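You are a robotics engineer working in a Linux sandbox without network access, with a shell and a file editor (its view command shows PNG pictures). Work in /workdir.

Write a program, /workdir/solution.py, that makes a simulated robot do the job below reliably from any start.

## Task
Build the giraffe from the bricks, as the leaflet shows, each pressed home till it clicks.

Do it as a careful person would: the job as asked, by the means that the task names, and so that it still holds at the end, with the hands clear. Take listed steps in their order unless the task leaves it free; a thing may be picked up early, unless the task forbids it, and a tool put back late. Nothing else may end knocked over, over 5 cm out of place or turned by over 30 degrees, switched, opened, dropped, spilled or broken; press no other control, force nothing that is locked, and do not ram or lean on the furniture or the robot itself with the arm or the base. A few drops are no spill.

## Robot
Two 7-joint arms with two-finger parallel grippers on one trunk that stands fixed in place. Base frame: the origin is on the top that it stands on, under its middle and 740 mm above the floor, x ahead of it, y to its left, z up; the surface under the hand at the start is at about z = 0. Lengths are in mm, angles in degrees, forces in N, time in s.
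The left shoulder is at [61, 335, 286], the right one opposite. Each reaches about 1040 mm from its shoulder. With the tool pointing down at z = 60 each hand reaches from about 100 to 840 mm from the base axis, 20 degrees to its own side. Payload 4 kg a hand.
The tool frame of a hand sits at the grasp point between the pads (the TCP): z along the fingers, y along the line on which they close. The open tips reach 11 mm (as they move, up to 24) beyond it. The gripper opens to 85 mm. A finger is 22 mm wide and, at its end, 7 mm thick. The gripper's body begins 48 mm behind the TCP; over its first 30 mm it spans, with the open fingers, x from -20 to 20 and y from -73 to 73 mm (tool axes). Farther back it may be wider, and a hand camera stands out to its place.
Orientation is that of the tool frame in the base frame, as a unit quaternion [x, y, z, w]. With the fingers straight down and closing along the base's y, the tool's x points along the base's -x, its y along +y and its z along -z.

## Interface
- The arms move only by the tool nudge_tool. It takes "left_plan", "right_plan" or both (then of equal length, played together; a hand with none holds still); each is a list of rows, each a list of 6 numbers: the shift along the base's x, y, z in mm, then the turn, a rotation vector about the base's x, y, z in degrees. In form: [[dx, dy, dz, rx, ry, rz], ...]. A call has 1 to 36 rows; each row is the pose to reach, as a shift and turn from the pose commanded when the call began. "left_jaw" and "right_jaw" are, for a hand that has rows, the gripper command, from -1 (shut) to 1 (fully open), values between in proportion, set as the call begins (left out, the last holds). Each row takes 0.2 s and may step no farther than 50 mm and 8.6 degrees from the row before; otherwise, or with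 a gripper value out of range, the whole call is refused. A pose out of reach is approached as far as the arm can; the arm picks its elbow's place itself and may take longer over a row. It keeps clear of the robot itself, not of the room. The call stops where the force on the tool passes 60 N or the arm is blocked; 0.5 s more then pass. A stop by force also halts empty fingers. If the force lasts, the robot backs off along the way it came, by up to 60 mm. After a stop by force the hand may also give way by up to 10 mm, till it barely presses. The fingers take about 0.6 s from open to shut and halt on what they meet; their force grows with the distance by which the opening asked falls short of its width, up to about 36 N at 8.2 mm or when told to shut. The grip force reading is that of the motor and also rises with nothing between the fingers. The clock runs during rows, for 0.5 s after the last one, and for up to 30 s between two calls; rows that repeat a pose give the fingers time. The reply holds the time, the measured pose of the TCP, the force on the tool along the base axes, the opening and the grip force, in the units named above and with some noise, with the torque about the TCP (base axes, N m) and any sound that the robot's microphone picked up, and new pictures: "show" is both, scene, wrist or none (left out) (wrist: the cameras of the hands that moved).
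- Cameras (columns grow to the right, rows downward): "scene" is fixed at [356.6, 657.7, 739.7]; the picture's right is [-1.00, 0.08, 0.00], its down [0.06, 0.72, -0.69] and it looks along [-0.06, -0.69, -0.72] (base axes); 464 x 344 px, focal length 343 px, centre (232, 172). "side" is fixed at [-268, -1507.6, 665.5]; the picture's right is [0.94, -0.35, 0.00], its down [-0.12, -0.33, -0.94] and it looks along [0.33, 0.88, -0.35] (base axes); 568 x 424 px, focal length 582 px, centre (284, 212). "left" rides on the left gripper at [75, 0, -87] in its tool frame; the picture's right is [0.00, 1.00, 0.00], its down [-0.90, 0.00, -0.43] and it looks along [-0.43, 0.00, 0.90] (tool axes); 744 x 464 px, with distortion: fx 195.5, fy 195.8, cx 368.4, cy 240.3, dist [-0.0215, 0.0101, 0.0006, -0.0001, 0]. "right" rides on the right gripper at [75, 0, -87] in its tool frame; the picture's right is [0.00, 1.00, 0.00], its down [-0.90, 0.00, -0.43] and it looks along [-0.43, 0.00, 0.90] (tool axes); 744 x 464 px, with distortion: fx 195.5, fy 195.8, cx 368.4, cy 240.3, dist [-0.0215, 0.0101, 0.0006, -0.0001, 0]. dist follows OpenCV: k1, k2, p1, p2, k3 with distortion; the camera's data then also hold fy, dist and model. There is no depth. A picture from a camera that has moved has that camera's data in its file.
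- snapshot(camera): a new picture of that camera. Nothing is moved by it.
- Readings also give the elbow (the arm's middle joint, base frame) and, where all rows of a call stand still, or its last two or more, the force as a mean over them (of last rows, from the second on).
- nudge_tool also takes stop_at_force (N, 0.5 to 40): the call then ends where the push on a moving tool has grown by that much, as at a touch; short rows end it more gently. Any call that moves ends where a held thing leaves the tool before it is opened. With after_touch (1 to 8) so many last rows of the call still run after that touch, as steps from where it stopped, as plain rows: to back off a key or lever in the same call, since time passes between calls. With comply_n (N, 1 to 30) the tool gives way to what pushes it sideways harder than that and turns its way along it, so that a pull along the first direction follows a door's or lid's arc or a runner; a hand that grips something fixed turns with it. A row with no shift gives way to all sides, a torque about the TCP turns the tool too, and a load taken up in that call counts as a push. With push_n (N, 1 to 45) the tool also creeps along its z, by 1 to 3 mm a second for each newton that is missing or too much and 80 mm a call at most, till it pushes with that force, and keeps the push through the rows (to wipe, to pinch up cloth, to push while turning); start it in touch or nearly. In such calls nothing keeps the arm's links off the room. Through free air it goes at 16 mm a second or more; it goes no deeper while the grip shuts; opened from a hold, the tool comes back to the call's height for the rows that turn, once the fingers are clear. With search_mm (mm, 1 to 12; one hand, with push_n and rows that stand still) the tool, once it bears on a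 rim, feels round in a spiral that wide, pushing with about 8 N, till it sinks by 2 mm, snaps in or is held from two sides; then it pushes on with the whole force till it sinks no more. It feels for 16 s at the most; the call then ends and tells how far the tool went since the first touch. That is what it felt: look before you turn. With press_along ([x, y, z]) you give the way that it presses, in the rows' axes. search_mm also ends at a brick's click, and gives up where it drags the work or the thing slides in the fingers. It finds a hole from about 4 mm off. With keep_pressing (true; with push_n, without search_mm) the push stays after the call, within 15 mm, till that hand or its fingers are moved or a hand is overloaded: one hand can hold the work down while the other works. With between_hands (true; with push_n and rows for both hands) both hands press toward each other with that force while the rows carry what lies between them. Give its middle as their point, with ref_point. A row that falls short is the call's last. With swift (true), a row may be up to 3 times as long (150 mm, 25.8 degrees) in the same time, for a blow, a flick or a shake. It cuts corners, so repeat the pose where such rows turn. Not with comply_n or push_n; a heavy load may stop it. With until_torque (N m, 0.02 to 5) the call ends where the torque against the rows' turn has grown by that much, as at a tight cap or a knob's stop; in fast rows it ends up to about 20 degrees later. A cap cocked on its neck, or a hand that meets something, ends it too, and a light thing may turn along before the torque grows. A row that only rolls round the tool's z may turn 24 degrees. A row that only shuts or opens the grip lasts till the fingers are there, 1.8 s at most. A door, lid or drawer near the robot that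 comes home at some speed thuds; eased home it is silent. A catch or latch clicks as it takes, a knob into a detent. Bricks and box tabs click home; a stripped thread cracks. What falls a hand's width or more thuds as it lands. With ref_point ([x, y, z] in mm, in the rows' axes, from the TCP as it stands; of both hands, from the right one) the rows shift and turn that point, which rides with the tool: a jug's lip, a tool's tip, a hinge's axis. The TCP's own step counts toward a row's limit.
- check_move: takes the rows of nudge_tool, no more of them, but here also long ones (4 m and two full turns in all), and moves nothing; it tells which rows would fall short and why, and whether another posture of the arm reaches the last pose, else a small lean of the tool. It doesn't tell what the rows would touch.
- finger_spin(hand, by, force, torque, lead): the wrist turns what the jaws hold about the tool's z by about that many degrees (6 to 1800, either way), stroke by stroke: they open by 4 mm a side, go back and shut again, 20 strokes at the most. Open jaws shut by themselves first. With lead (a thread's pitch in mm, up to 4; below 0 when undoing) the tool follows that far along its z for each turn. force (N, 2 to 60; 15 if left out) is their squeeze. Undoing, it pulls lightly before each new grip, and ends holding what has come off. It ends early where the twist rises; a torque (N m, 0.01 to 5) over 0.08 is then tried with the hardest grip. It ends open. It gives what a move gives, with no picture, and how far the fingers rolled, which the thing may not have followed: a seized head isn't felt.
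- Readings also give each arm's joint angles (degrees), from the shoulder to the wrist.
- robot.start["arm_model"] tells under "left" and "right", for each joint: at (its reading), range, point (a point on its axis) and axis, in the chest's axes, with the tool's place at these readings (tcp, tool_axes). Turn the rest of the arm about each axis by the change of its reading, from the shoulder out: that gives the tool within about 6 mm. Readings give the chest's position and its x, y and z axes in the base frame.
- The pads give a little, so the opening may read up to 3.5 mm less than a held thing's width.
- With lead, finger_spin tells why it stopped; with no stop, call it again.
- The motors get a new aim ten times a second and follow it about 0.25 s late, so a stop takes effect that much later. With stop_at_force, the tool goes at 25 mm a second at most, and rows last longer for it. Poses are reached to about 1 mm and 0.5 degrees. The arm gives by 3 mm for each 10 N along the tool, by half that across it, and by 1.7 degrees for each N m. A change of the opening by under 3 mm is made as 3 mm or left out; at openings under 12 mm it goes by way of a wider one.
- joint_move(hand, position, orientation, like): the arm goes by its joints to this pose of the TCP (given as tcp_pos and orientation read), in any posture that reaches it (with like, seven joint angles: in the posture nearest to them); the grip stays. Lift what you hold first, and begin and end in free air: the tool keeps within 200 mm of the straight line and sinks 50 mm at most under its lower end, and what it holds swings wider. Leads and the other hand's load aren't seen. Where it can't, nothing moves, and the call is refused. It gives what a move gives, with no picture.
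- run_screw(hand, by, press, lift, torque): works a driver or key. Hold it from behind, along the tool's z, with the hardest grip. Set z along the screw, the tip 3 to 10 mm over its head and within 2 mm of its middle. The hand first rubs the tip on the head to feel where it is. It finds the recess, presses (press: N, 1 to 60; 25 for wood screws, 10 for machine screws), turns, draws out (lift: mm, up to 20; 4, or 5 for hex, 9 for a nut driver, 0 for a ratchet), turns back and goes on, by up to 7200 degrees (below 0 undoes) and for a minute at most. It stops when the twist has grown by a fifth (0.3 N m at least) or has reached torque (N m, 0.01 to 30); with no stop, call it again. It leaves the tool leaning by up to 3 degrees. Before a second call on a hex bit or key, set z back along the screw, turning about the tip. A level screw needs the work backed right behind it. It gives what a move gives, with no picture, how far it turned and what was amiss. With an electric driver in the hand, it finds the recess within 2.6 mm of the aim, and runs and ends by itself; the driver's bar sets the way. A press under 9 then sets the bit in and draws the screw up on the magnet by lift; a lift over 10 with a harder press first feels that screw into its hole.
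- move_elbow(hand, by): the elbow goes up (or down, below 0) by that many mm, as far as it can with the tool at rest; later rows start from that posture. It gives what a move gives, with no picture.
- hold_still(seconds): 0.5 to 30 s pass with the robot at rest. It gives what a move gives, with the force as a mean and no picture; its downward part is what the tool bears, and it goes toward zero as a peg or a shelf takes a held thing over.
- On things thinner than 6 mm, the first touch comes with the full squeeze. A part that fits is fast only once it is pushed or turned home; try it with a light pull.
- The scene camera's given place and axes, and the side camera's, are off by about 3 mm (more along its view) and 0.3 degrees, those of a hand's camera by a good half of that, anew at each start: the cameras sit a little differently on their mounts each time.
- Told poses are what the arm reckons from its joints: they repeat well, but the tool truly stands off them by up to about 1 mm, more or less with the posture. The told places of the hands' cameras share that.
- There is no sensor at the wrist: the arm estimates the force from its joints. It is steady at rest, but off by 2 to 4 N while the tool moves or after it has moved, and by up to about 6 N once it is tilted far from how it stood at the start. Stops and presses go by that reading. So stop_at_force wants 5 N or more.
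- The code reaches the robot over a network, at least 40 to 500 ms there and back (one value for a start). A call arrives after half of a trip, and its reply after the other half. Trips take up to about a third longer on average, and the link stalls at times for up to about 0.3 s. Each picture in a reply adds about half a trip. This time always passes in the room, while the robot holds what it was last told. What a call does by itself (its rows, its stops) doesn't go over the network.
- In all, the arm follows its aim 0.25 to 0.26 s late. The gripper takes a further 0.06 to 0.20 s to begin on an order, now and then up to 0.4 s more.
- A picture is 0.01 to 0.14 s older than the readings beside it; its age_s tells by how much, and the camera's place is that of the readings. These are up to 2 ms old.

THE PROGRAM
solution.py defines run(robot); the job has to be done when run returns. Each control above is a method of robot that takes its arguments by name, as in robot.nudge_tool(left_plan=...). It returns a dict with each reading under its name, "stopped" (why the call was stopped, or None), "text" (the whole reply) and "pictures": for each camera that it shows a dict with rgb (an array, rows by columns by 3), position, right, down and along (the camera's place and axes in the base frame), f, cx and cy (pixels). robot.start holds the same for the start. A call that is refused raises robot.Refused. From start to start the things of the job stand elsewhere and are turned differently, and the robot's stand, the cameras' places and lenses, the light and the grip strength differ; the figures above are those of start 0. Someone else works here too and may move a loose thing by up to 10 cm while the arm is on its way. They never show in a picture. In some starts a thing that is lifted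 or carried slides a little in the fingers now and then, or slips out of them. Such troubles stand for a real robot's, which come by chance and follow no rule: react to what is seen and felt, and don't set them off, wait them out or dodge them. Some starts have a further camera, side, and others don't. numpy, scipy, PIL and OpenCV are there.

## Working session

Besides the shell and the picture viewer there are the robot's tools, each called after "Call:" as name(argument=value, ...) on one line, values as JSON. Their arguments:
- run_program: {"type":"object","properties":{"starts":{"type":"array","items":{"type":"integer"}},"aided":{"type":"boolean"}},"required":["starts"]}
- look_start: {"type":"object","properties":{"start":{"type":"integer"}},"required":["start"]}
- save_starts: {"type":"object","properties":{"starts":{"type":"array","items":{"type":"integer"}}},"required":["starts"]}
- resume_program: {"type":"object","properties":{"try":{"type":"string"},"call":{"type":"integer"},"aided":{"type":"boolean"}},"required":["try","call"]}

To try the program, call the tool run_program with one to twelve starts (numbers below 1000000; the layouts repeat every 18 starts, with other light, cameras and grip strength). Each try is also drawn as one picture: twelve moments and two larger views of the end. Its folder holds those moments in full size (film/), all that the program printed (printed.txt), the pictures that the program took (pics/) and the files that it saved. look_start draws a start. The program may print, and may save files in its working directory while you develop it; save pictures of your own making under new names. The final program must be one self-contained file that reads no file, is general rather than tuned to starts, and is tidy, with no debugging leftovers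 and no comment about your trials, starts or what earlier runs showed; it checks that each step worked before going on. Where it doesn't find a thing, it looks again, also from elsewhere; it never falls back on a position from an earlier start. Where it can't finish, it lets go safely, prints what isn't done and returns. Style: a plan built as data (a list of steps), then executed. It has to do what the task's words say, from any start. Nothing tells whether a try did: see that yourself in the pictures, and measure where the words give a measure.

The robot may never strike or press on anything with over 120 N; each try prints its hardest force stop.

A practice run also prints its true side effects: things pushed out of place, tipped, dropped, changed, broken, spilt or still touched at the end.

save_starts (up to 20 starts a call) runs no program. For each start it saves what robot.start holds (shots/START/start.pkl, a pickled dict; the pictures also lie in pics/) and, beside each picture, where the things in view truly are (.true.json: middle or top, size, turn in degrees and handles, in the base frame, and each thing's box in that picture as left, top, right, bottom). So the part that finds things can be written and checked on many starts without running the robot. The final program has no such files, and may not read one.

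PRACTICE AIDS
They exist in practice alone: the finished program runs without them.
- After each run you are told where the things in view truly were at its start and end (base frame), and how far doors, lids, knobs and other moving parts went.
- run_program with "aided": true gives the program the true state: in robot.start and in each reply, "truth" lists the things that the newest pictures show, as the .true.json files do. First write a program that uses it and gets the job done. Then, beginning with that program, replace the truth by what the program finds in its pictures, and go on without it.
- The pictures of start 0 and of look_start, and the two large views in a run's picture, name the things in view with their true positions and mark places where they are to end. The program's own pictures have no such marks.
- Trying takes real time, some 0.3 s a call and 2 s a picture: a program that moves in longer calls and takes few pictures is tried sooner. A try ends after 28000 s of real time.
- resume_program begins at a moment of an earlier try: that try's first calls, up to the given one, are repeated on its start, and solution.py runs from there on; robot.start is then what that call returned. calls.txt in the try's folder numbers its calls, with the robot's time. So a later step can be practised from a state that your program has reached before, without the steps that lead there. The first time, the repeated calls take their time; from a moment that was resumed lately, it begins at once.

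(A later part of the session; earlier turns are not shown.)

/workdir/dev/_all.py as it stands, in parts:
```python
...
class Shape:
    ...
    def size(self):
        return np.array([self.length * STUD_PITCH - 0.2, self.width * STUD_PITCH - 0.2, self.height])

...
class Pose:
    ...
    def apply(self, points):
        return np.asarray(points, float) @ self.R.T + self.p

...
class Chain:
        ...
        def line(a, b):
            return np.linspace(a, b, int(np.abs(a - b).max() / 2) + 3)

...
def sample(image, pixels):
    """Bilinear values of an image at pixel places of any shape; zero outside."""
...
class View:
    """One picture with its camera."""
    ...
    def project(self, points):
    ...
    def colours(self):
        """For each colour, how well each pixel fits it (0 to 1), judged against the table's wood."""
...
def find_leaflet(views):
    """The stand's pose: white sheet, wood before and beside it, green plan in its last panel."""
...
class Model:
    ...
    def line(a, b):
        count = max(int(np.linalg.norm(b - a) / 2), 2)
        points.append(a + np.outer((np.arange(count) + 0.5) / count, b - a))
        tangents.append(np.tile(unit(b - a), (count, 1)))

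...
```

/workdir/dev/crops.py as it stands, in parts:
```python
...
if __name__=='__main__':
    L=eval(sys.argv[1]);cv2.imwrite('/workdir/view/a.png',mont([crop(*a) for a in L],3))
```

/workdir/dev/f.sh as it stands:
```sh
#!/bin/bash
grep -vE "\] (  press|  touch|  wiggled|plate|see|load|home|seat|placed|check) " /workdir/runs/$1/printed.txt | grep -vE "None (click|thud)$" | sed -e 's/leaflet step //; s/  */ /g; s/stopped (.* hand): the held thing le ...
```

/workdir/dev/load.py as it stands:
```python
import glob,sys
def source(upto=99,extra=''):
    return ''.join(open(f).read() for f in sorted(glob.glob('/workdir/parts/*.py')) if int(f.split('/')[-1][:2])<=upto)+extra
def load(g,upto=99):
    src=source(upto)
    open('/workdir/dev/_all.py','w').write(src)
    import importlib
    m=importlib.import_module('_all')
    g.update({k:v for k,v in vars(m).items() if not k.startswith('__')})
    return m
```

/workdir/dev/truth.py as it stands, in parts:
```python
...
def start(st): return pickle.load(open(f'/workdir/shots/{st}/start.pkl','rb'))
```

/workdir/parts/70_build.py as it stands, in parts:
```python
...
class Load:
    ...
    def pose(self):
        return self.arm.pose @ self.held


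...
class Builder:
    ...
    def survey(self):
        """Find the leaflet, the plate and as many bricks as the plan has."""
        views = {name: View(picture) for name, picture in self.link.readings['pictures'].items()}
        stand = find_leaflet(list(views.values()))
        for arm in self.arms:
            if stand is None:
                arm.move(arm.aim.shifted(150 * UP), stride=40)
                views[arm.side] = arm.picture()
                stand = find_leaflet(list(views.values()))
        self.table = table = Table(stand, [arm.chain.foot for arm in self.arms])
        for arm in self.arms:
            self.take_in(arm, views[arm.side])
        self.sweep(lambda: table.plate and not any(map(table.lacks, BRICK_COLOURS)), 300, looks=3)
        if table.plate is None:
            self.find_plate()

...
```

```bash
cd /workdir; dev/f.sh 017_start111 150 | grep -v look_at | head -110
```

```text
[3 14] transfer 2, brown 2x2 brick right [172.38 198.27 -0.06] tool z [-0. 0. -1.] to None [-0. -0. -1.]
[10 33] !! nudge_tool stopped in row 3 (right hand): the held thing left the tool; the commanded pose is now the measured one None
2, brown 2x2 brick: stopped in row 3 (right hand): the held thing left the tool; the commanded pose is now the measured one
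[15 44] transfer 2, brown 2x2 brick right [55.93 82.75 -0.11] tool z [ 0.05 -0.13 -0.99] to None [ 0. -0.14 -0.99]
[23 63] refused it found no way there; nothing moved {'position': array([161.9, 50.6, 110. ]), 'like': array([94.1, 54.8, 5.7, 77.1, 17.7, 90.9, 11.2]
[24 65] refused it found no way there; nothing moved {'position': array([161.9, 50.6, 110. ]), 'like': array([94.1, 54.8, 5.7, 77.1, 17.7, 90.9, 11.2]
[25 66] refused it found no way there; nothing moved {'position': array([161.9, 50.6, 110. ]), 'like': array([94.1, 54.8, 5.7, 77.1, 17.7, 90.9, 11.2]
2, brown 2x2 brick: the right hand fell short
[38 89] transfer 2, brown 2x2 brick left [ 101.9 -100.34 -0.01] tool z [ 0. 0. -1.] to None [-0. 0. -1.]
[61 135] transfer 2, brown 2x2 brick left [174.02 228.27 15.88] tool z [ 0.32 0.7 -0.64] to [140. 220. 0.] [-0.45 0.45 -0.77]
[70 155] refused it found no way there; nothing moved {'position': array([163.9, 196.1, 79.2]), 'like': array([ 48.3, 38.9, 0.2, 121.9, -2.4, 59.2, -1
[78 172] transfer 2, brown 2x2 brick right [140. 220. 0.] tool z [-0. -0. -1.] to None [-0. -0. -1.]
[90 200] DROP 2, brown 2x2 brick [180.4 186.1 133.7]
2, brown 2x2 brick: injected drop
[97 218] transfer 2, brown 2x2 brick right [221.5 138.86 8.23] tool z [-0.22 -0.33 -0.92] to [140. 220. 0.] [-0.19 0. -0.98]
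[106 242] !! joint_move SLIP
2, brown 2x2 brick: SLIP
[112 252] transfer 2, brown 2x2 brick left [174.8 215.86 15.95] tool z [ 0.78 0.37 -0.5 ] to [140. 220. 0.] [-0.35 0.35 -0.87]
[133 309] transfer 2, brown 2x2 brick right [140.05 221.5 -0.14] tool z [ 0. 0. -1.] to None [ 0. 0. -1.]
[156 363] lift 0.74 0.31
[165 382] transfer 2, lime 2x2 brick right [426.81 268.99 -0.13] tool z [ 0. -0. -1.] to None [ 0. 0. -1.]
[186 423] transfer 3, yellow 2x2 brick right [ 470.92 -235.02 -0.12] tool z [ 0. -0. -1.] to None [ 0. 0. -1.]
[195 442] DROP 3, yellow 2x2 brick [ 393.1 -149. 134.5]
3, yellow 2x2 brick: injected drop
[202 456] transfer 3, yellow 2x2 brick right [ 461.84 -190.48 0.08] tool z [-0. -0. -1.] to None [ 0. -0. -1.]
[210 472] !! joint_move SLIP
3, yellow 2x2 brick: SLIP
[218 484] transfer 3, yellow 2x2 brick right [ 370.8 -134.59 -0.05] tool z [-0. 0. -1.] to None [-0. -0. -1.]
[221 491] transfer 3, yellow 2x2 brick right [ 408.45 -216.33 0.02] tool z [-0. 0. -1.] to None [-0. -0. -1.]
[241 528] lift 0.70 0.39
[248 544] lift 0.67 0.35
[255 558] lift 0.71 0.37
[262 573] lift 0.74 0.36
[270 589] transfer 3, yellow 2x2 brick right [150.27 75.13 -0.03] tool z [-0. -0. -1.] to None [-0. -0. -1.]
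[291 625] transfer 3, lime sloped brick right [ 132.19 -270.2 0.08] tool z [-0.53 0.55 -0.64] to [ 96.52 143.48 0. ] [-0.54 0.54 -0.64]
[300 652] refused it found no way there; nothing moved {'position': array([411.9, 127.9, 338.1]), 'like': array([ 40.1, 11.6, -1.6, 119.4, 67.4, -22.1
[309 671] transfer 3, lime sloped brick right [ 96.23 145.48 -0.14] tool z [ 0. -0. -1.] to None [ 0. -0. -1.]
[329 708] lift 0.62 0.39
[337 725] transfer 4, yellow 2x6 brick right [371.8 85.27 -0.08] tool z [ 0. -0. -1.] to None [ 0. -0. -1.]
[377 808] transfer 5, orange 2x2 brick right [ 303.71 -117.83 -0.08] tool z [-0. -0. -1.] to None [ 0. -0. -1.]
[399 847] transfer 5, yellow sloped brick right [337.99 185.44 -0. ] tool z [-0. -0. -1.] to None [ 0. -0. -1.]
[420 884] transfer 5, yellow 2x2 brick right [182.47 416.73 0.1 ] tool z [ 0. 0.14 -0.99] to None [-0.01 0.14 -0.99]
[429 904] DROP 5, yellow 2x2 brick [285. 91.1 189.5]
5, yellow 2x2 brick: injected drop
[434 914] transfer 5, yellow 2x2 brick right [255.32 64.82 26.65] tool z [-0.04 -0.64 -0.77] to [100. 140. 0.] [-0.41 0.41 -0.82]
[437 920] transfer 5, yellow 2x2 brick right [255.32 64.82 26.65] tool z [-0.04 -0.64 -0.77] to [100. 140. 0.] [-0.41 0.41 -0.82]
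[439 922] transfer 5, yellow 2x2 brick right [255.32 64.82 26.65] tool z [-0.04 -0.64 -0.77] to [100. 140. 0.] [-0.41 0.41 -0.82]
[441 924] transfer 5, yellow 2x2 brick right [255.32 64.82 26.65] tool z [-0.04 -0.64 -0.77] to [100. 140. 0.] [-0.57 0. -0.82]
[443 926] transfer 5, yellow 2x2 brick right [255.32 64.82 26.65] tool z [-0.04 -0.64 -0.77] to [100. 140. 0.] [-0.57 0. -0.82]
[445 928] transfer 5, yellow 2x2 brick right [255.32 64.82 26.65] tool z [-0.04 -0.64 -0.77] to [100. 140. 0.] [-0.41 -0.41 -0.82]
[447 930] transfer 5, yellow 2x2 brick right [255.32 64.82 26.65] tool z [-0.04 -0.64 -0.77] to [100. 140. 0.] [ 0.57 -0. -0.82]
[449 932] transfer 5, yellow 2x2 brick right [255.32 64.82 26.65] tool z [-0.04 -0.64 -0.77] to [100. 140. 0.] [ 0.57 -0. -0.82]
[451 934] transfer 5, yellow 2x2 brick right [255.32 64.82 26.65] tool z [-0.04 -0.64 -0.77] to [100. 140. 0.] [-0.57 0. -0.82]
[453 936] transfer 5, yellow 2x2 brick right [255.32 64.82 26.65] tool z [-0.04 -0.64 -0.77] to [100. 140. 0.] [ 0.57 -0. -0.82]
5, yellow 2x2 brick: the brick could not be taken
[459 949] transfer 5, yellow 2x2 brick right [254.26 77.25 34.07] tool z [ 0. -0.5 -0.87] to [ 79.28 140. 15.9 ] [ 0.87 -0. -0.5 ]
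[462 956] transfer 5, yellow 2x2 brick right [254.26 77.25 34.07] tool z [ 0. -0.5 -0.87] to [ 79.28 140. 15.9 ] [ 0.87 -0. -0.5 ]
[464 958] transfer 5, yellow 2x2 brick right [254.26 77.25 34.07] tool z [ 0. -0.5 -0.87] to [ 79.28 140. 15.9 ] [ 0.87 -0. -0.5 ]
[466 961] transfer 5, yellow 2x2 brick right [254.26 77.25 34.07] tool z [ 0. -0.5 -0.87] to [ 79.28 140. 15.9 ] [ 0.87 -0. -0.5 ]
[468 964] transfer 5, yellow 2x2 brick right [254.26 77.25 34.07] tool z [ 0. -0.5 -0.87] to [ 79.28 140. 15.9 ] [ 0.87 -0. -0.5 ]
[470 966] transfer 5, yellow 2x2 brick right [254.26 77.25 34.07] tool z [ 0. -0.5 -0.87] to [ 79.28 140. 15.9 ] [ 0.87 -0. -0.5 ]
[472 969] transfer 5, yellow 2x2 brick right [254.26 77.25 34.07] tool z [ 0. -0.5 -0.87] to [ 79.28 140. 15.9 ] [ 0.87 -0. -0.5 ]
[474 971] transfer 5, yellow 2x2 brick right [254.26 77.25 34.07] tool z [ 0. -0.5 -0.87] to [ 79.28 140. 15.9 ] [ 0.87 -0. -0.5 ]
[476 974] transfer 5, yellow 2x2 brick right [254.26 77.25 34.07] tool z [ 0. -0.5 -0.87] to [ 79.28 140. 15.9 ] [ 0.87 -0. -0.5 ]
[478 976] transfer 5, yellow 2x2 brick right [254.26 77.25 34.07] tool z [ 0. -0.5 -0.87] to [ 79.28 140. 15.9 ] [ 0.87 -0. -0.5 ]
5, yellow 2x2 brick: the brick could not be taken
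[484 988] transfer 5, yellow 2x2 brick right [254.61 63.65 26.63] tool z [-0.04 -0.64 -0.77] to [100. 140. 0.] [-0.41 0.41 -0.82]
[487 994] transfer 5, yellow 2x2 brick right [254.61 63.65 26.63] tool z [-0.04 -0.64 -0.77] to [100. 140. 0.] [-0.41 -0.41 -0.82]
[489 996] transfer 5, yellow 2x2 brick right [254.61 63.65 26.63] tool z [-0.04 -0.64 -0.77] to [100. 140. 0.] [-0.41 -0.41 -0.82]
[491 998] transfer 5, yellow 2x2 brick right [254.61 63.65 26.63] tool z [-0.04 -0.64 -0.77] to [100. 140. 0.] [-0.41 -0.41 -0.82]
[493 1000] transfer 5, yellow 2x2 brick right [254.61 63.65 26.63] tool z [-0.04 -0.64 -0.77] to [100. 140. 0.] [-0.41 -0.41 -0.82]
[495 1002] transfer 5, yellow 2x2 brick right [254.61 63.65 26.63] tool z [-0.04 -0.64 -0.77] to [100. 140. 0.] [-0.41 0.41 -0.82]
[497 1004] transfer 5, yellow 2x2 brick right [254.61 63.65 26.63] tool z [-0.04 -0.64 -0.77] to [100. 140. 0.] [ 0.57 -0. -0.82]
[499 1006] transfer 5, yellow 2x2 brick right [254.61 63.65 26.63] tool z [-0.04 -0.64 -0.77] to [100. 140. 0.] [-0.57 0. -0.82]
[501 1008] transfer 5, yellow 2x2 brick right [254.61 63.65 26.63] tool z [-0.04 -0.64 -0.77] to [100. 140. 0.] [-0.57 0. -0.82]
[503 1010] transfer 5, yellow 2x2 brick right [254.61 63.65 26.63] tool z [-0.04 -0.64 -0.77] to [100. 140. 0.] [-0.41 0.41 -0.82]
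5, yellow 2x2 brick: the brick could not be taken
[509 1022] transfer 5, yellow 2x2 brick right [253.28 62.64 26.64] tool z [-0.02 -0.34 -0.94] to [100. 140. 0.] [ 0.82 -0. -0.57]
[512 1029] transfer 5, yellow 2x2 brick right [253.28 62.64 26.64] tool z [-0.04 -0.64 -0.77] to [100. 140. 0.] [-0.57 0. -0.82]
[515 1034] transfer 5, yellow 2x2 brick right [253.28 62.64 26.64] tool z [-0.04 -0.64 -0.77] to [100. 140. 0.] [-0.41 -0.41 -0.82]
[517 1036] transfer 5, yellow 2x2 brick right [253.28 62.64 26.64] tool z [-0.04 -0.64 -0.77] to [100. 140. 0.] [ 0.57 -0. -0.82]
[519 1038] transfer 5, yellow 2x2 brick right [253.28 62.64 26.64] tool z [-0.04 -0.64 -0.77] to [100. 140. 0.] [-0.41 -0.41 -0.82]
[521 1040] transfer 5, yellow 2x2 brick right [253.28 62.64 26.64] tool z [-0.04 -0.64 -0.77] to [100. 140. 0.] [-0.41 0.41 -0.82]
[523 1042] transfer 5, yellow 2x2 brick right [253.28 62.64 26.64] tool z [-0.04 -0.64 -0.77] to [100. 140. 0.] [-0.57 0. -0.82]
[525 1044] transfer 5, yellow 2x2 brick right [253.28 62.64 26.64] tool z [-0.04 -0.64 -0.77] to [100. 140. 0.] [ 0.57 -0. -0.82]
[527 1046] transfer 5, yellow 2x2 brick right [253.28 62.64 26.64] tool z [-0.04 -0.64 -0.77] to [100. 140. 0.] [-0.41 0.41 -0.82]
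[529 1048] transfer 5, yellow 2x2 brick right [253.28 62.64 26.64] tool z [-0.04 -0.64 -0.77] to [100. 140. 0.] [-0.41 -0.41 -0.82]
5, yellow 2x2 brick: the brick could not be taken
[542 1087] transfer 5, yellow 2x2 brick right [243.96 373.04 -0.1 ] tool z [ 0. -0. -1.] to None [ 0. -0. -1.]
[565 1138] transfer 6, orange 2x2 brick left [ 262.56 -222.53 -0.09] tool z [-0. -0. -1.] to None [ 0. -0. -1.]
[630 1289] transfer 7, yellow 2x2 brick right [253.67 69.04 26.48] tool z [-0.02 -0.64 -0.77] to [100. 140. 0.] [-0.57 0. -0.82]
[637 1309] transfer 7, yellow 2x2 brick right [253.67 69.04 26.48] tool z [-0.02 -0.64 -0.77] to [100. 140. 0.] [-0.41 0.41 -0.82]
[639 1311] transfer 7, yellow 2x2 brick right [253.67 69.04 26.48] tool z [-0.02 -0.64 -0.77] to [100. 140. 0.] [-0.41 -0.41 -0.82]
[641 1313] transfer 7, yellow 2x2 brick right [253.67 69.04 26.48] tool z [-0.02 -0.64 -0.77] to [100. 140. 0.] [-0.41 -0.41 -0.82]
[643 1315] transfer 7, yellow 2x2 brick right [253.67 69.04 26.48] tool z [-0.02 -0.64 -0.77] to [100. 140. 0.] [-0.41 0.41 -0.82]
[645 1317] transfer 7, yellow 2x2 brick right [253.67 69.04 26.48] tool z [-0.02 -0.64 -0.77] to [100. 140. 0.] [-0.41 0.41 -0.82]
[647 1320] transfer 7, yellow 2x2 brick right [253.67 69.04 26.48] tool z [-0.02 -0.64 -0.77] to [100. 140. 0.] [-0.41 -0.41 -0.82]
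[649 1322] transfer 7, yellow 2x2 brick right [253.67 69.04 26.48] tool z [-0.02 -0.64 -0.77] to [100. 140. 0.] [-0.41 -0.41 -0.82]
[651 1324] transfer 7, yellow 2x2 brick right [253.67 69.04 26.48] tool z [-0.02 -0.64 -0.77] to [100. 140. 0.] [-0.41 -0.41 -0.82]
[653 1326] transfer 7, yellow 2x2 brick right [253.67 69.04 26.48] tool z [-0.02 -0.64 -0.77] to [100. 140. 0.] [ 0.57 -0. -0.82]
7, yellow 2x2 brick: the brick could not be taken
[716 1485] transfer 7, yellow 2x2 brick right [254.38 72.48 26.55] tool z [-0.02 -0.34 -0.94] to [100. 140. 0.] [ 0.82 -0. -0.57]
[722 1503] transfer 7, yellow 2x2 brick right [254.38 72.48 26.55] tool z [-0.02 -0.34 -0.94] to [100. 140. 0.] [ 0.82 -0. -0.57]
[724 1505] transfer 7, yellow 2x2 brick right [254.38 72.48 26.55] tool z [-0.02 -0.34 -0.94] to [100. 140. 0.] [ 0.82 -0. -0.57]
[726 1508] transfer 7, yellow 2x2 brick right [254.38 72.48 26.55] tool z [-0.02 -0.34 -0.94] to [100. 140. 0.] [ 0.82 -0. -0.57]
[728 1510] transfer 7, yellow 2x2 brick right [254.38 72.48 26.55] tool z [-0.02 -0.34 -0.94] to [100. 140. 0.] [ 0.82 -0. -0.57]
[730 1513] transfer 7, yellow 2x2 brick right [254.38 72.48 26.55] tool z [-0.02 -0.34 -0.94] to [100. 140. 0.] [ 0.82 -0. -0.57]
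[732 1516] transfer 7, yellow 2x2 brick right [254.38 72.48 26.55] tool z [-0.02 -0.34 -0.94] to [100. 140. 0.] [ 0.82 -0. -0.57]
[734 1518] transfer 7, yellow 2x2 brick right [254.38 72.48 26.55] tool z [-0.02 -0.34 -0.94] to [100. 140. 0.] [ 0.82 -0. -0.57]
[736 1521] transfer 7, yellow 2x2 brick right [254.38 72.48 26.55] tool z [-0.02 -0.34 -0.94] to [100. 140. 0.] [ 0.82 -0. -0.57]
```

```bash
cd /workdir; dev/f.sh 017_start111 230 | grep -v look_at | grep -v "transfer 7" | tail -n +100 | head -40; grep -n -i "force" runs/017_start111/printed.txt | head
```

```text
 File "solution.py", line 2170, in run
 try: _run(robot)
 ~~~~^^^^^^^
 File "solution.py", line 2147, in run
 builder.carry_out(PLAN)
 ~~~~~~~~~~~~~~~~~^^^^^^
 File "solution.py", line 2115, in carry_out
 self.build(step)
 ~~~~~~~~~~^^^^^^
 File "solution.py", line 2045, in build
 stop = self.fetch(step)
 File "solution.py", line 1910, in fetch
 if not self.take(transfer):
 ~~~~~~~~~^^^^^^^^^^
 File "solution.py", line 1843, in take
 self.take_in(arm, arm.picture())
 ~~~~~~~~~~~~^^^^^^^^^^^^^^^^^^^^
 File "solution.py", line 1706, in take_in
 self.table.notice(view, self.hand(arm))
 ~~~~~~~~~~~~~~~~~^^^^^^^^^^^^^^^^^^^^^^
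 File "solution.py", line 1160, in notice
 self.bricks.remove(brick)
 ~~~~~~~~~~~~~~~~~~^^^^^^^
ValueError: list.remove(x): x not in list

[1226 2701] cpu 387.44
 
821:[1098 2390] !! joint_move stopped (right hand): the force on the tool passed its limit at 152 N (the readings are from after the stop); the commanded pose is now the measured one None
822:leaflet step 7, yellow 2x2 brick: stopped (right hand): the force on the tool passed its limit at 152 N (the readings are from after the stop); the commanded pose is now the measured one
```

View /workdir/runs/017_start111/film.png

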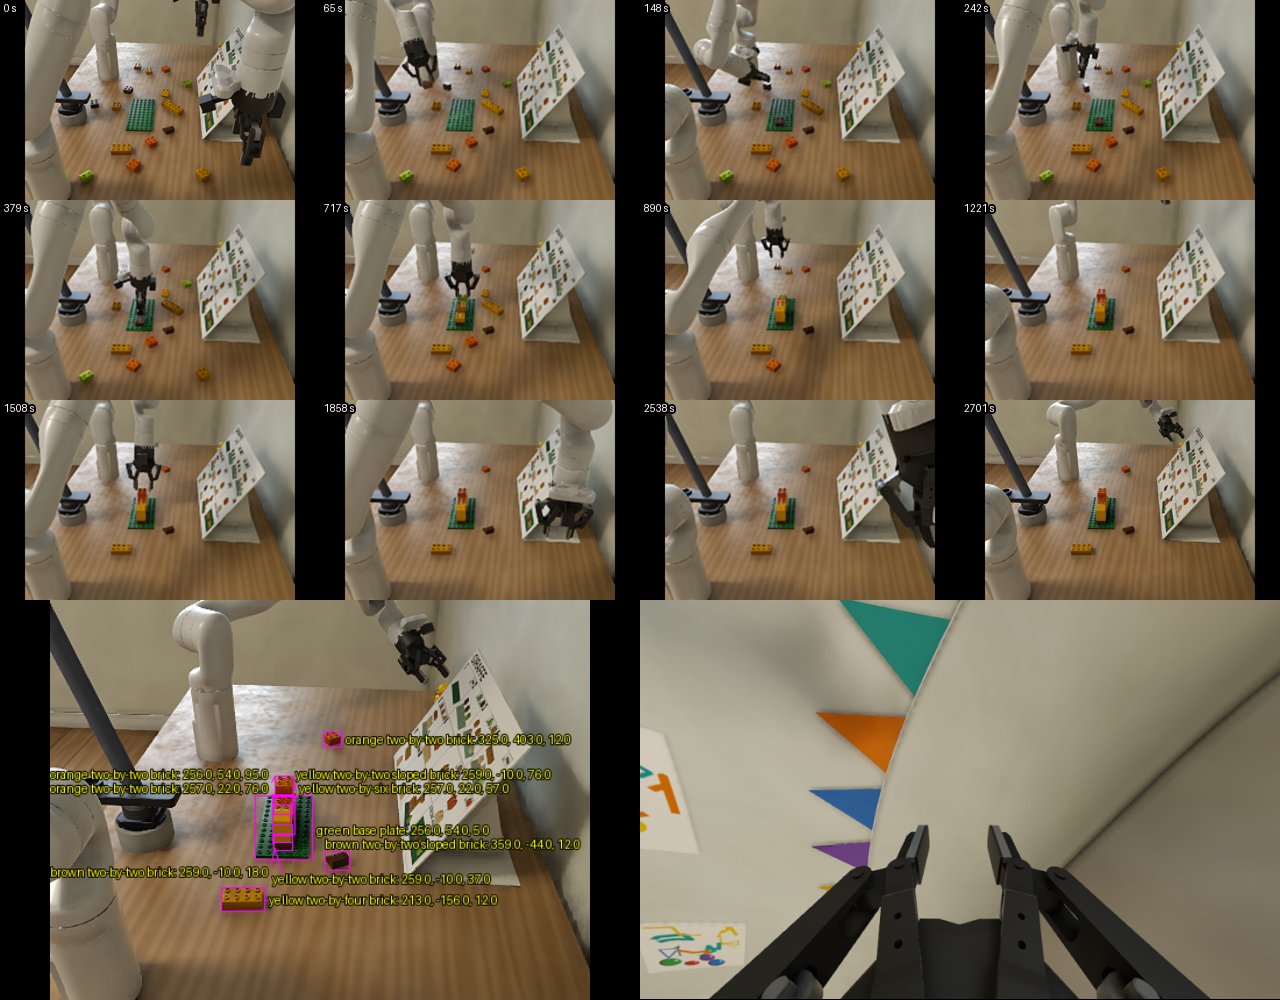

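```bash
cd /workdir; sed -n 805,840p runs/017_start111/printed.txt | cut -c1-170; tail -22 runs/017_start111/printed.txt | head -3;  grep -E "see|transfer" runs/017_start111/printed.txt | tail -12 | cut -c1-170; cd dev; python - <<'EOF'
import pickle,numpy as np
np.set_printoptions(suppress=True,precision=2,linewidth=200)
L=pickle.load(open('/workdir/runs/017_start111/out.pkl','rb'))
for n,c,a,r in L:
    if 1095<=n<=1100: print(n,c,np.round(a.get('position',0)),r.get('right_tcp_pos'),r.get('right_orientation'),r.get('right_wrist_force'),r.get('right_elbow'),r.get('right_joint angles'))
EOF
cat ../parts/35_leaflet.py
```

```text
[1064 2305] look_at [100. 180.  12.] 280 right
[1066 2310] plate [258.65  54.12  -2.06] [ 0.29 -0.26 92.89] 59.97 0.47 [0.47 0.44 0.43 0.44]
[1066 2310] look_at [300. -60.  12.] 280 right
[1068 2314] plate [258.73  54.01   1.33] [ 0.14 -0.3  92.81] 94.70 0.69 [0.69]
[1068 2314] look_at [ 660. -420.   12.] 280 right
[1070 2319] look_at [420. 420.  12.] 280 left
[1075 2332] see orange 2x2 brick [326.95 402.38  -0.04] 37.14 [-0. -0.  1.] 0.44 307.98
[1075 2332] look_at [260.  60.  12.] 280 None
[1075 2332] look_at [ -20. -300.   12.] 280 left
[1079 2341] look_at [ 180. -620.   12.] 280 right
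[1085 2356] see brown sloped brick [ 329.02 -753.74    0.01] 66.16 [0. 0. 1.] 0.06 359.83
[1085 2356] look_at [ 540. -580.   12.] 280 right
[1087 2360] look_at [ 60. 540.  12.] 280 left
[1092 2372] look_at [340. 540.  12.] 280 left
[1094 2376] see yellow 2x4 brick [637.41 623.17   0.09] -0.98 [-0.  0.  1.] 0.20 426.19
[1094 2376] look_at [ 900. -620.   12.] 280 right
[1098 2390] !! joint_move stopped (right hand): the force on the tool passed its limit at 152 N (the readings are from after the stop); the commanded pose is now the meas
leaflet step 7, yellow 2x2 brick: stopped (right hand): the force on the tool passed its limit at 152 N (the readings are from after the stop); the commanded pose is now 
[1099 2391] look_at [258.73  54.01 116.  ] 210 right
[1103 2401] plate [258.07  55.05   0.04] [ 0.11 -0.27 92.78] 87.27 0.52 [0.52]
[1105 2405] plate [255.72  55.     0.76] [ 0.22  0.23 92.85] 63.31 0.59 [0.59]
[1105 2405] check leaflet step 6, orange 2x2 brick 9 0.96
[1105 2405] check leaflet step 5, orange 2x2 brick 9 0.93
[1105 2405] check leaflet step 5, yellow sloped brick 9 1.00
[1105 2405] check leaflet step 5, yellow 2x2 brick 9 1.00
[1105 2405] check leaflet step 4, yellow 2x6 brick 9 0.99
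[1105 2405] check leaflet step 3, yellow 2x2 brick 9 1.00
[1105 2405] check leaflet step 3, yellow 2x2 brick 9 1.00
[1105 2405] check leaflet step 3, lime sloped brick 9 1.00
[1105 2405] check leaflet step 2, brown 2x2 brick 9 0.75
[1105 2405] check leaflet step 2, brown 2x2 brick 9 0.53
[1105 2405] check leaflet step 2, lime 2x2 brick 9 0.97
[1105 2405] look_at [ 220. -220.   12.] 250 right
[1107 2409] plate [257.69  55.     0.53] [ 0.26  0.02 92.87] 66.58 0.62 [0.62]
[1107 2409] look_at [ 460. -380.   12.] 250 right
[1109 2414] look_at [  60. -180.   12.] 250 left
    ~~~~~~~~~~~~~~~~~^^^^^^
  File "solution.py", line 2115, in carry_out
    self.build(step)
[1203 2639] see yellow 2x4 brick [654.69 665.01   0.1 ] 14.47 [0. 0. 1.] 0.22 inf
[1216 2671] see yellow 2x4 brick [647.93 657.75  31.96] 63.07 [1. 0. 0.] 0.44 180.92
[1216 2671] see yellow 2x4 brick [621.94 628.9   24.84] -91.03 [0.31 0.95 0.04] 0.37 181.83
[1216 2671] transfer leaflet step 7, yellow 2x2 brick left [647.93 657.75  31.96] tool z [ 0.15  0.31 -0.94] to [100. 220.   0.] [-0.82  0.   -0.57]
[1220 2682] see yellow 2x4 brick [644.03 650.1   23.5 ] -90.46 [-0.  0. -1.] 0.17 191.10
[1220 2682] see yellow 2x4 brick [612.34 612.49  15.78] 136.32 [-0.  1.  0.] 0.28 172.27
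[1220 2682] see yellow 2x4 brick [668.89 642.79  15.96] 82.85 [-0.  1.  0.] 0.29 201.27
[1222 2690] see yellow 2x4 brick [627.99 646.85  15.89] -140.34 [0. 1. 0.] 0.39 196.16
[1222 2690] see yellow 2x4 brick [612.19 610.06  32.39] -105.50 [-0.36 -0.02 -0.93] 0.24 187.71
[1222 2690] transfer leaflet step 7, yellow 2x2 brick left [627.99 646.85  15.89] tool z [ 0.55 -0.67 -0.5 ] to [100. 220.   0.] [-0.35  0.35 -0.87]
[1226 2701] see yellow 2x4 brick [623.41 649.93  23.39] -138.75 [-0. -0. -1.] 0.29 176.70
    if not self.take(transfer):
1095 joint_move [577. 523. 576.] [435.7, -327.9, 1022.5] [0.358, 0.533, 0.427, 0.637] [-2.0, -1.3, 0.4] [-29.1, -337.0, 697.0] [1.1, -12.2, 0.1, 42.7, 1.3, 49.4, 111.6]
1096 joint_move [ 434.  329. 1023.] [435.8, -327.9, 1022.4] [0.358, 0.533, 0.427, 0.637] [-2.0, -1.2, 0.2] [-27.9, -337.0, 697.1] [1.1, -12.2, 0.1, 42.7, 1.3, 49.4, 111.6]
1097 joint_move [ 515. -670.  468.] [515.9, -670.5, 468.5] [0.92, 0.293, 0.261, 0.001] [-1.3, 0.4, 0.3] [185.0, -470.8, 662.1] [-46.9, 26.5, 9.8, 50.2, -33.1, 93.0, 85.7]
1098 joint_move [ 756. -701.  115.] [726.7, -714.0, 179.2] [0.882, 0.25, 0.39, -0.091] [-6.6, 1.4, -2.4] [313.0, -610.1, 472.1] [-47.1, 63.7, -1.3, 41.7, -48.3, 68.8, 94.3]
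1099 hold_still 0 [726.7, -714.0, 179.2] [0.882, 0.251, 0.39, -0.091] [-6.6, 1.2, -2.1] [313.0, -610.1, 472.1] [-47.1, 63.8, -1.3, 41.6, -48.3, 68.8, 94.3]
1100 joint_move [ 539. -521.  246.] [539.6, -520.7, 245.7] [0.718, 0.428, 0.343, -0.429] [-0.6, -0.5, 1.2] [301.0, -598.9, 502.1] [-47.3, 59.1, -0.5, 56.0, -49.3, 110.8, 110.7]
# ---------------------------------------------------------------------------------------------
# The leaflet's stand, which the arms have to keep off
# ---------------------------------------------------------------------------------------------

SHEET_WIDTH, SHEET_HEIGHT, SHEET_SLANT = 420.0, 297.0, 60.0


def on_sheet(sideways, upward):
    """Points of the sheet in the stand's frame (middle of the lower edge, x into the stand)."""
    side, up = np.array(list(itertools.product(sideways, upward)), float).T
    return np.c_[up * np.cos(np.radians(SHEET_SLANT)), side, up * np.sin(np.radians(SHEET_SLANT))]


def find_leaflet(views):
    """The stand's pose: white sheet, wood before and beside it, green plan in its last panel."""
    marks = [(on_sheet(np.linspace(-203, 203, 8), (8, 70, 130, 210, 285)), {'paper': 1, 'wood': -1}),
             (on_sheet(np.linspace(-200, 200, 9), (0,)) - [12, 0, 0], {'paper': -2, 'wood': 1}),
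             (on_sheet((-222, 222), (15, 50, 90, 140)), {'paper': -0.7, 'wood': 1}),
             (on_sheet((-175, -150, -125), (30, 60)), {'green': 2})]
    layers = [(view, points, sum(weight * view.colours[name] for name, weight in weights.items()))
              for view in views for points, weights in marks]

    def score(params):
        return sum(sample(image, view.project(spread_flat(points, params))).sum(1)
                   for view, points, image in layers)

    guesses = []
    for yaw in range(-125, 126, 10):
        grid = np.array(list(itertools.product(range(150, 1001, 25), range(-650, 651, 25), [yaw])))
        scores = score(grid)
        guesses += [(scores[i], grid[i]) for i in scores.argsort()[-2:]]
    guesses.sort(key=lambda guess: -guess[0])
    stages = [((10, 10, 3), (3, 3, 3)), ((3, 3, 1), (3, 3, 3))]
    (x, y, yaw), best = max((search(score, guess, stages) for _, guess in guesses[:8]),
                            key=lambda found: found[1])
    return Pose.flat(x, y, 0, yaw) if best > 30 else None


def leaflet_obstacles(stand):
    """The sheet, its prop and whatever stands behind them."""
    sheet = Pose(on_sheet([0], [SHEET_HEIGHT / 2])[0], turn('y', -SHEET_SLANT))
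    return [Box(stand @ sheet, np.array([SHEET_HEIGHT / 2 + 8, SHEET_WIDTH / 2 + 8, 7])),
            Box(stand @ Pose.flat(140, 0, 50), np.array([75, SHEET_WIDTH / 2 + 8, 60])),
            Box(stand @ Pose.flat(480, 0, 500), np.array([250, 700, 800]))]
```

```bash
cd /workdir; ls shots | tr '\n' ' '; ls shots/3 shots/3/pics; cd dev; cat > /tmp/t.py <<'EOF'
import sys; sys.path.insert(0,'/workdir/dev')
from load import *; M=load(globals())
import pickle,json,glob
np.set_printoptions(suppress=True,precision=0,linewidth=200)
ims=[]
for s in range(18):
    st=pickle.load(open(f'/workdir/shots/{s}/start.pkl','rb'))
    views={k:View(p) for k,p in st['pictures'].items()}
    stand=find_leaflet(list(views.values()))
    P=[]
    for f in glob.glob(f'/workdir/shots/{s}/pics/*.true.json'):
        d=json.load(open(f));d=d if isinstance(d,list) else d.get('things',d)
        P+=[t.get('middle',t.get('top')) for t in d]
    P=np.array(P)
    print(s,stand.p[:2],round(stand.yaw),'x',P[:,0].min(),P[:,0].max(),'y',P[:,1].min(),P[:,1].max(),'scene',views['scene'].pose.p,'side',views['side'].pose.p if 'side' in views else None)
    im=cv2.resize(np.uint8(views['scene'].rgb),(400,296));cv2.putText(im,str(s),(5,20),0,0.7,(255,0,0),2);ims.append(im)
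ims+=[ims[0]*0]*2
cv2.imwrite('/workdir/view/a.png',np.vstack([np.hstack(ims[i:i+4]) for i in range(0,20,4)])[...,::-1])
EOF
OMP_NUM_THREADS=1 python /tmp/t.py
```

```text
0 1 10 11 12 13 14 15 16 17 2 3 4 5 6 7 8 9 shots/3:
pics
start.pkl

shots/3/pics:
000_left.json
000_left.png
000_left.true.json
000_right.json
000_right.png
000_right.true.json
000_scene.json
000_scene.png
000_scene.true.json
000_side.json
000_side.png
000_side.true.jsonTraceback (most recent call last):
  File "/tmp/t.py", line 15, in <module>
    print(s,stand.p[:2],round(stand.yaw),'x',P[:,0].min(),P[:,0].max(),'y',P[:,1].min(),P[:,1].max(),'scene',views['scene'].pose.p,'side',views['side'].pose.p if 'side' in views else None)
                                             ~^^^^^
IndexError: too many indices for array: array is 1-dimensional, but 2 were indexed
```

View /workdir/view/a.png

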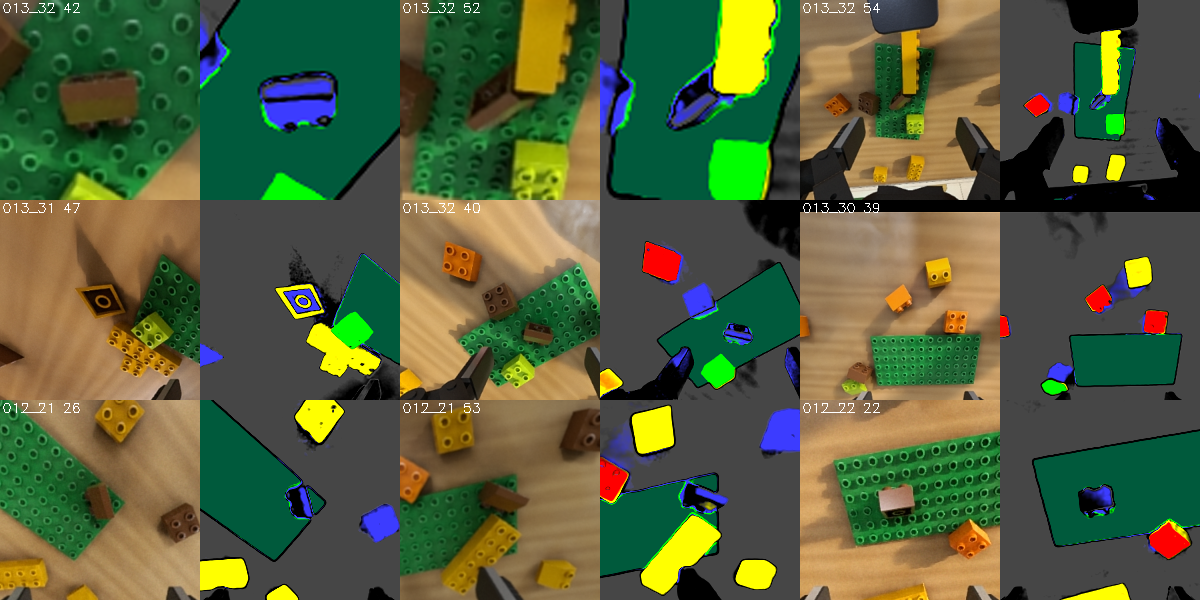

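```bash
cd /workdir; head -c 500 shots/3/pics/000_scene.true.json; echo; cat dev/truth.py | head -20
```

```text
{"time_s": 0.0, "things": [{"name": "green base plate", "centre": [252.0, 42.0, 5.0], "size": [192.0, 96.0, 11.0], "yaw": 92.0, "tilt": 0, "foot_top_z": [0.0, 11.0], "box": [150, 182, 235, 258]}, {"name": "brown two-by-two brick", "centre": [57.0, 85.0, 12.0], "size": [32.0, 32.0, 23.0], "yaw": 19.0, "tilt": 0, "foot_top_z": [0.0, 23.0], "box": [94, 239, 110, 251]}, {"name": "brown two-by-two brick", "centre": [174.0, 199.0, 12.0], "size": [32.0, 32.0, 23.0], "yaw": 163.0, "tilt": 0, "foot_top_z
import json,glob,numpy as np,pickle
def truth(st):
    T={}
    for f in glob.glob(f'/workdir/shots/{st}/pics/*.true.json'):
        for t in json.load(open(f))['things']:
            T[(t['name'],tuple(t['centre']))]=t
    return list(T.values())
def start(st): return pickle.load(open(f'/workdir/shots/{st}/start.pkl','rb'))
```

```bash
cd /workdir/dev; sed -i "s/d=json.load(open(f));d=d if isinstance(d,list) else d.get('things',d)/d=json.load(open(f))['things']/; s/t.get('middle',t.get('top'))/t['centre']/" /tmp/t.py; OMP_NUM_THREADS=1 python /tmp/t.py
```

```text
0 [523.   1.] 5 x 101.0 459.0 y -393.0 339.0 scene [357. 658. 740.] side [ -268. -1508.   666.]
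1 [560. -78.] 2 x 27.0 496.0 y -323.0 394.0 scene [671. 668. 635.] side [-649. 1421.  525.]
2 [482.   0.] 9 x 84.0 404.0 y -271.0 397.0 scene [340. 811. 642.] side [ -27.   45. 1056.]
3 [478. 126.] 0 x 57.0 469.0 y -268.0 418.0 scene [ -49. -476.  830.] side [345. 906. 490.]
4 [478.  57.] 5 x 92.0 571.0 y -327.0 545.0 scene [394. 907. 674.] side [ 102. -798.  340.]
5 [ 472. -211.] 1 x 126.0 439.0 y -488.0 139.0 scene [-258.  314.  799.] side [   31. -1096.   464.]
6 [492.  72.] -2 x 20.0 443.0 y -395.0 407.0 scene [-581. -710. 1488.] side [  417. -1143.   603.]
7 [ 507. -122.] -3 x 45.0 448.0 y -328.0 387.0 scene [-267. -496.  816.] side [585. 822. 374.]
8 [532. 145.] 0 x 166.0 495.0 y -213.0 521.0 scene [ -94. -366.  825.] side [-50. 930. 478.]
9 [ 507. -139.] -1 x 57.0 433.0 y -546.0 186.0 scene [-138.  288.  839.] side [371. 679. 390.]
10 [518. 173.] 94 x 68.0 777.0 y -308.0 159.0 scene [ -95. -317.  856.] side [1206. -454.  336.]
11 [510. -78.] -1 x 47.0 543.0 y -371.0 396.0 scene [ 319. -765.  602.] side [  -66. -1160.   365.]
12 [542. -58.] 5 x 122.0 498.0 y -390.0 410.0 scene [210. 761. 702.] side [ 140. -903.  316.]
13 [562. 131.] 0 x 119.0 472.0 y -351.0 411.0 scene [ -538. -1082.  1218.] side [ 183. -899.  371.]
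14 [439. -21.] 1 x 105.0 473.0 y -165.0 530.0 scene [ 397. 1074. 1014.] side [-192. 1322.  418.]
15 [539. -93.] 7 x 203.0 490.0 y -323.0 275.0 scene [-149.  287.  843.] side [ 167. -822.  419.]
16 [ 491. -213.] -91 x 163.0 900.0 y -155.0 308.0 scene [1248.  596. 1064.] side [1638.  554.  527.]
17 [ 580. -210.] -89 x 135.0 839.0 y -155.0 240.0 scene [1219.  532.  621.] side [-421.  318.  328.]
```

View /workdir/view/a.png

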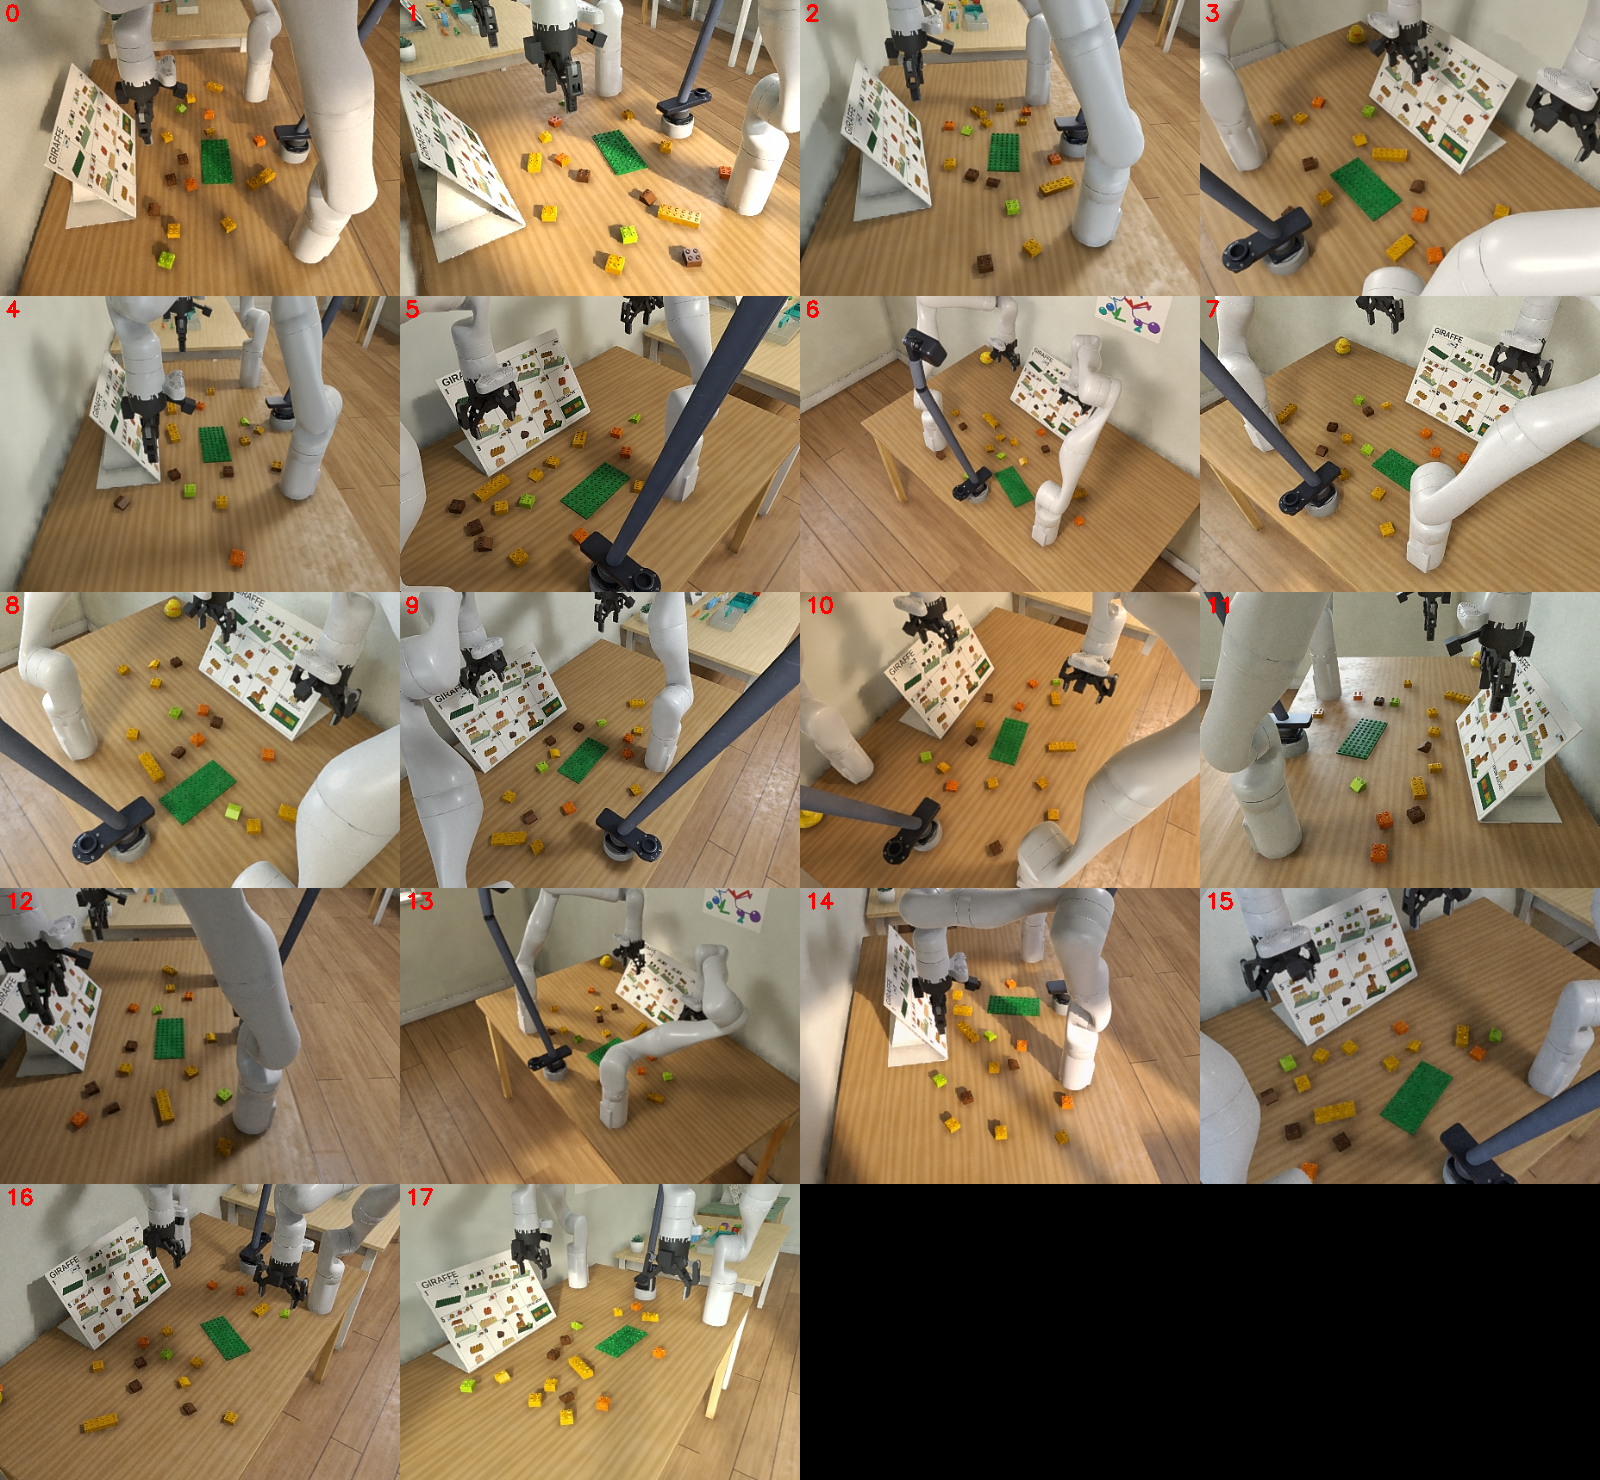

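```bash
cd /workdir/dev; cat > /tmp/t.py <<'EOF'
import sys; sys.path.insert(0,'/workdir/dev')
from load import *; M=load(globals())
import pickle,json,glob
ims=[];S=6
for s in range(18):
    st=pickle.load(open(f'/workdir/shots/{s}/start.pkl','rb'))
    views={k:View(p) for k,p in st['pictures'].items()}
    stand=find_leaflet(list(views.values()))
    ys,xs=np.meshgrid(np.arange(1100,-1100,-S),np.arange(500,-700,-S))
    W=stand.apply(np.dstack([xs,ys,0*xs]).reshape(-1,3))
    out=np.zeros((len(W),3));best=np.full(len(W),0.0)
    for k,v in views.items():
        px=v.project(W);d=W-v.pose.p;ok=((px>1)&(px<v.size-2)).all(1)&(d@v.pose.R[:,2]>0.35*np.linalg.norm(d,axis=1))
        q=ok*(v.colours['wood'][np.int32(px[:,1].clip(0,v.size[1]-1)),np.int32(px[:,0].clip(0,v.size[0]-1))]*(2 if k in('left','right') else 0.5)+0.3+(k=='scene')*0.3)
        m=q>best;out[m]=sample(v.rgb,px)[m];best[m]=q[m]
    im=np.uint8(out.reshape(*xs.shape,3)).copy()
    for x in (200,300): cv2.line(im,(0,(500-x)//S),(im.shape[1],(500-x)//S),(255,0,0),1)
    for y in (-700,700,0): cv2.line(im,((1100-y)//S,0),((1100-y)//S,12),(0,0,255),1)
    cv2.putText(im,str(s),(5,190),0,0.7,(255,0,0),2);ims.append(im)
ims+=[ims[0]*0]*2
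cv2.imwrite('/workdir/view/a.png',np.vstack([np.hstack(ims[i:i+4]) for i in range(0,20,4)])[...,::-1])
EOF
OMP_NUM_THREADS=1 python /tmp/t.py
```

```text
(no output)
```

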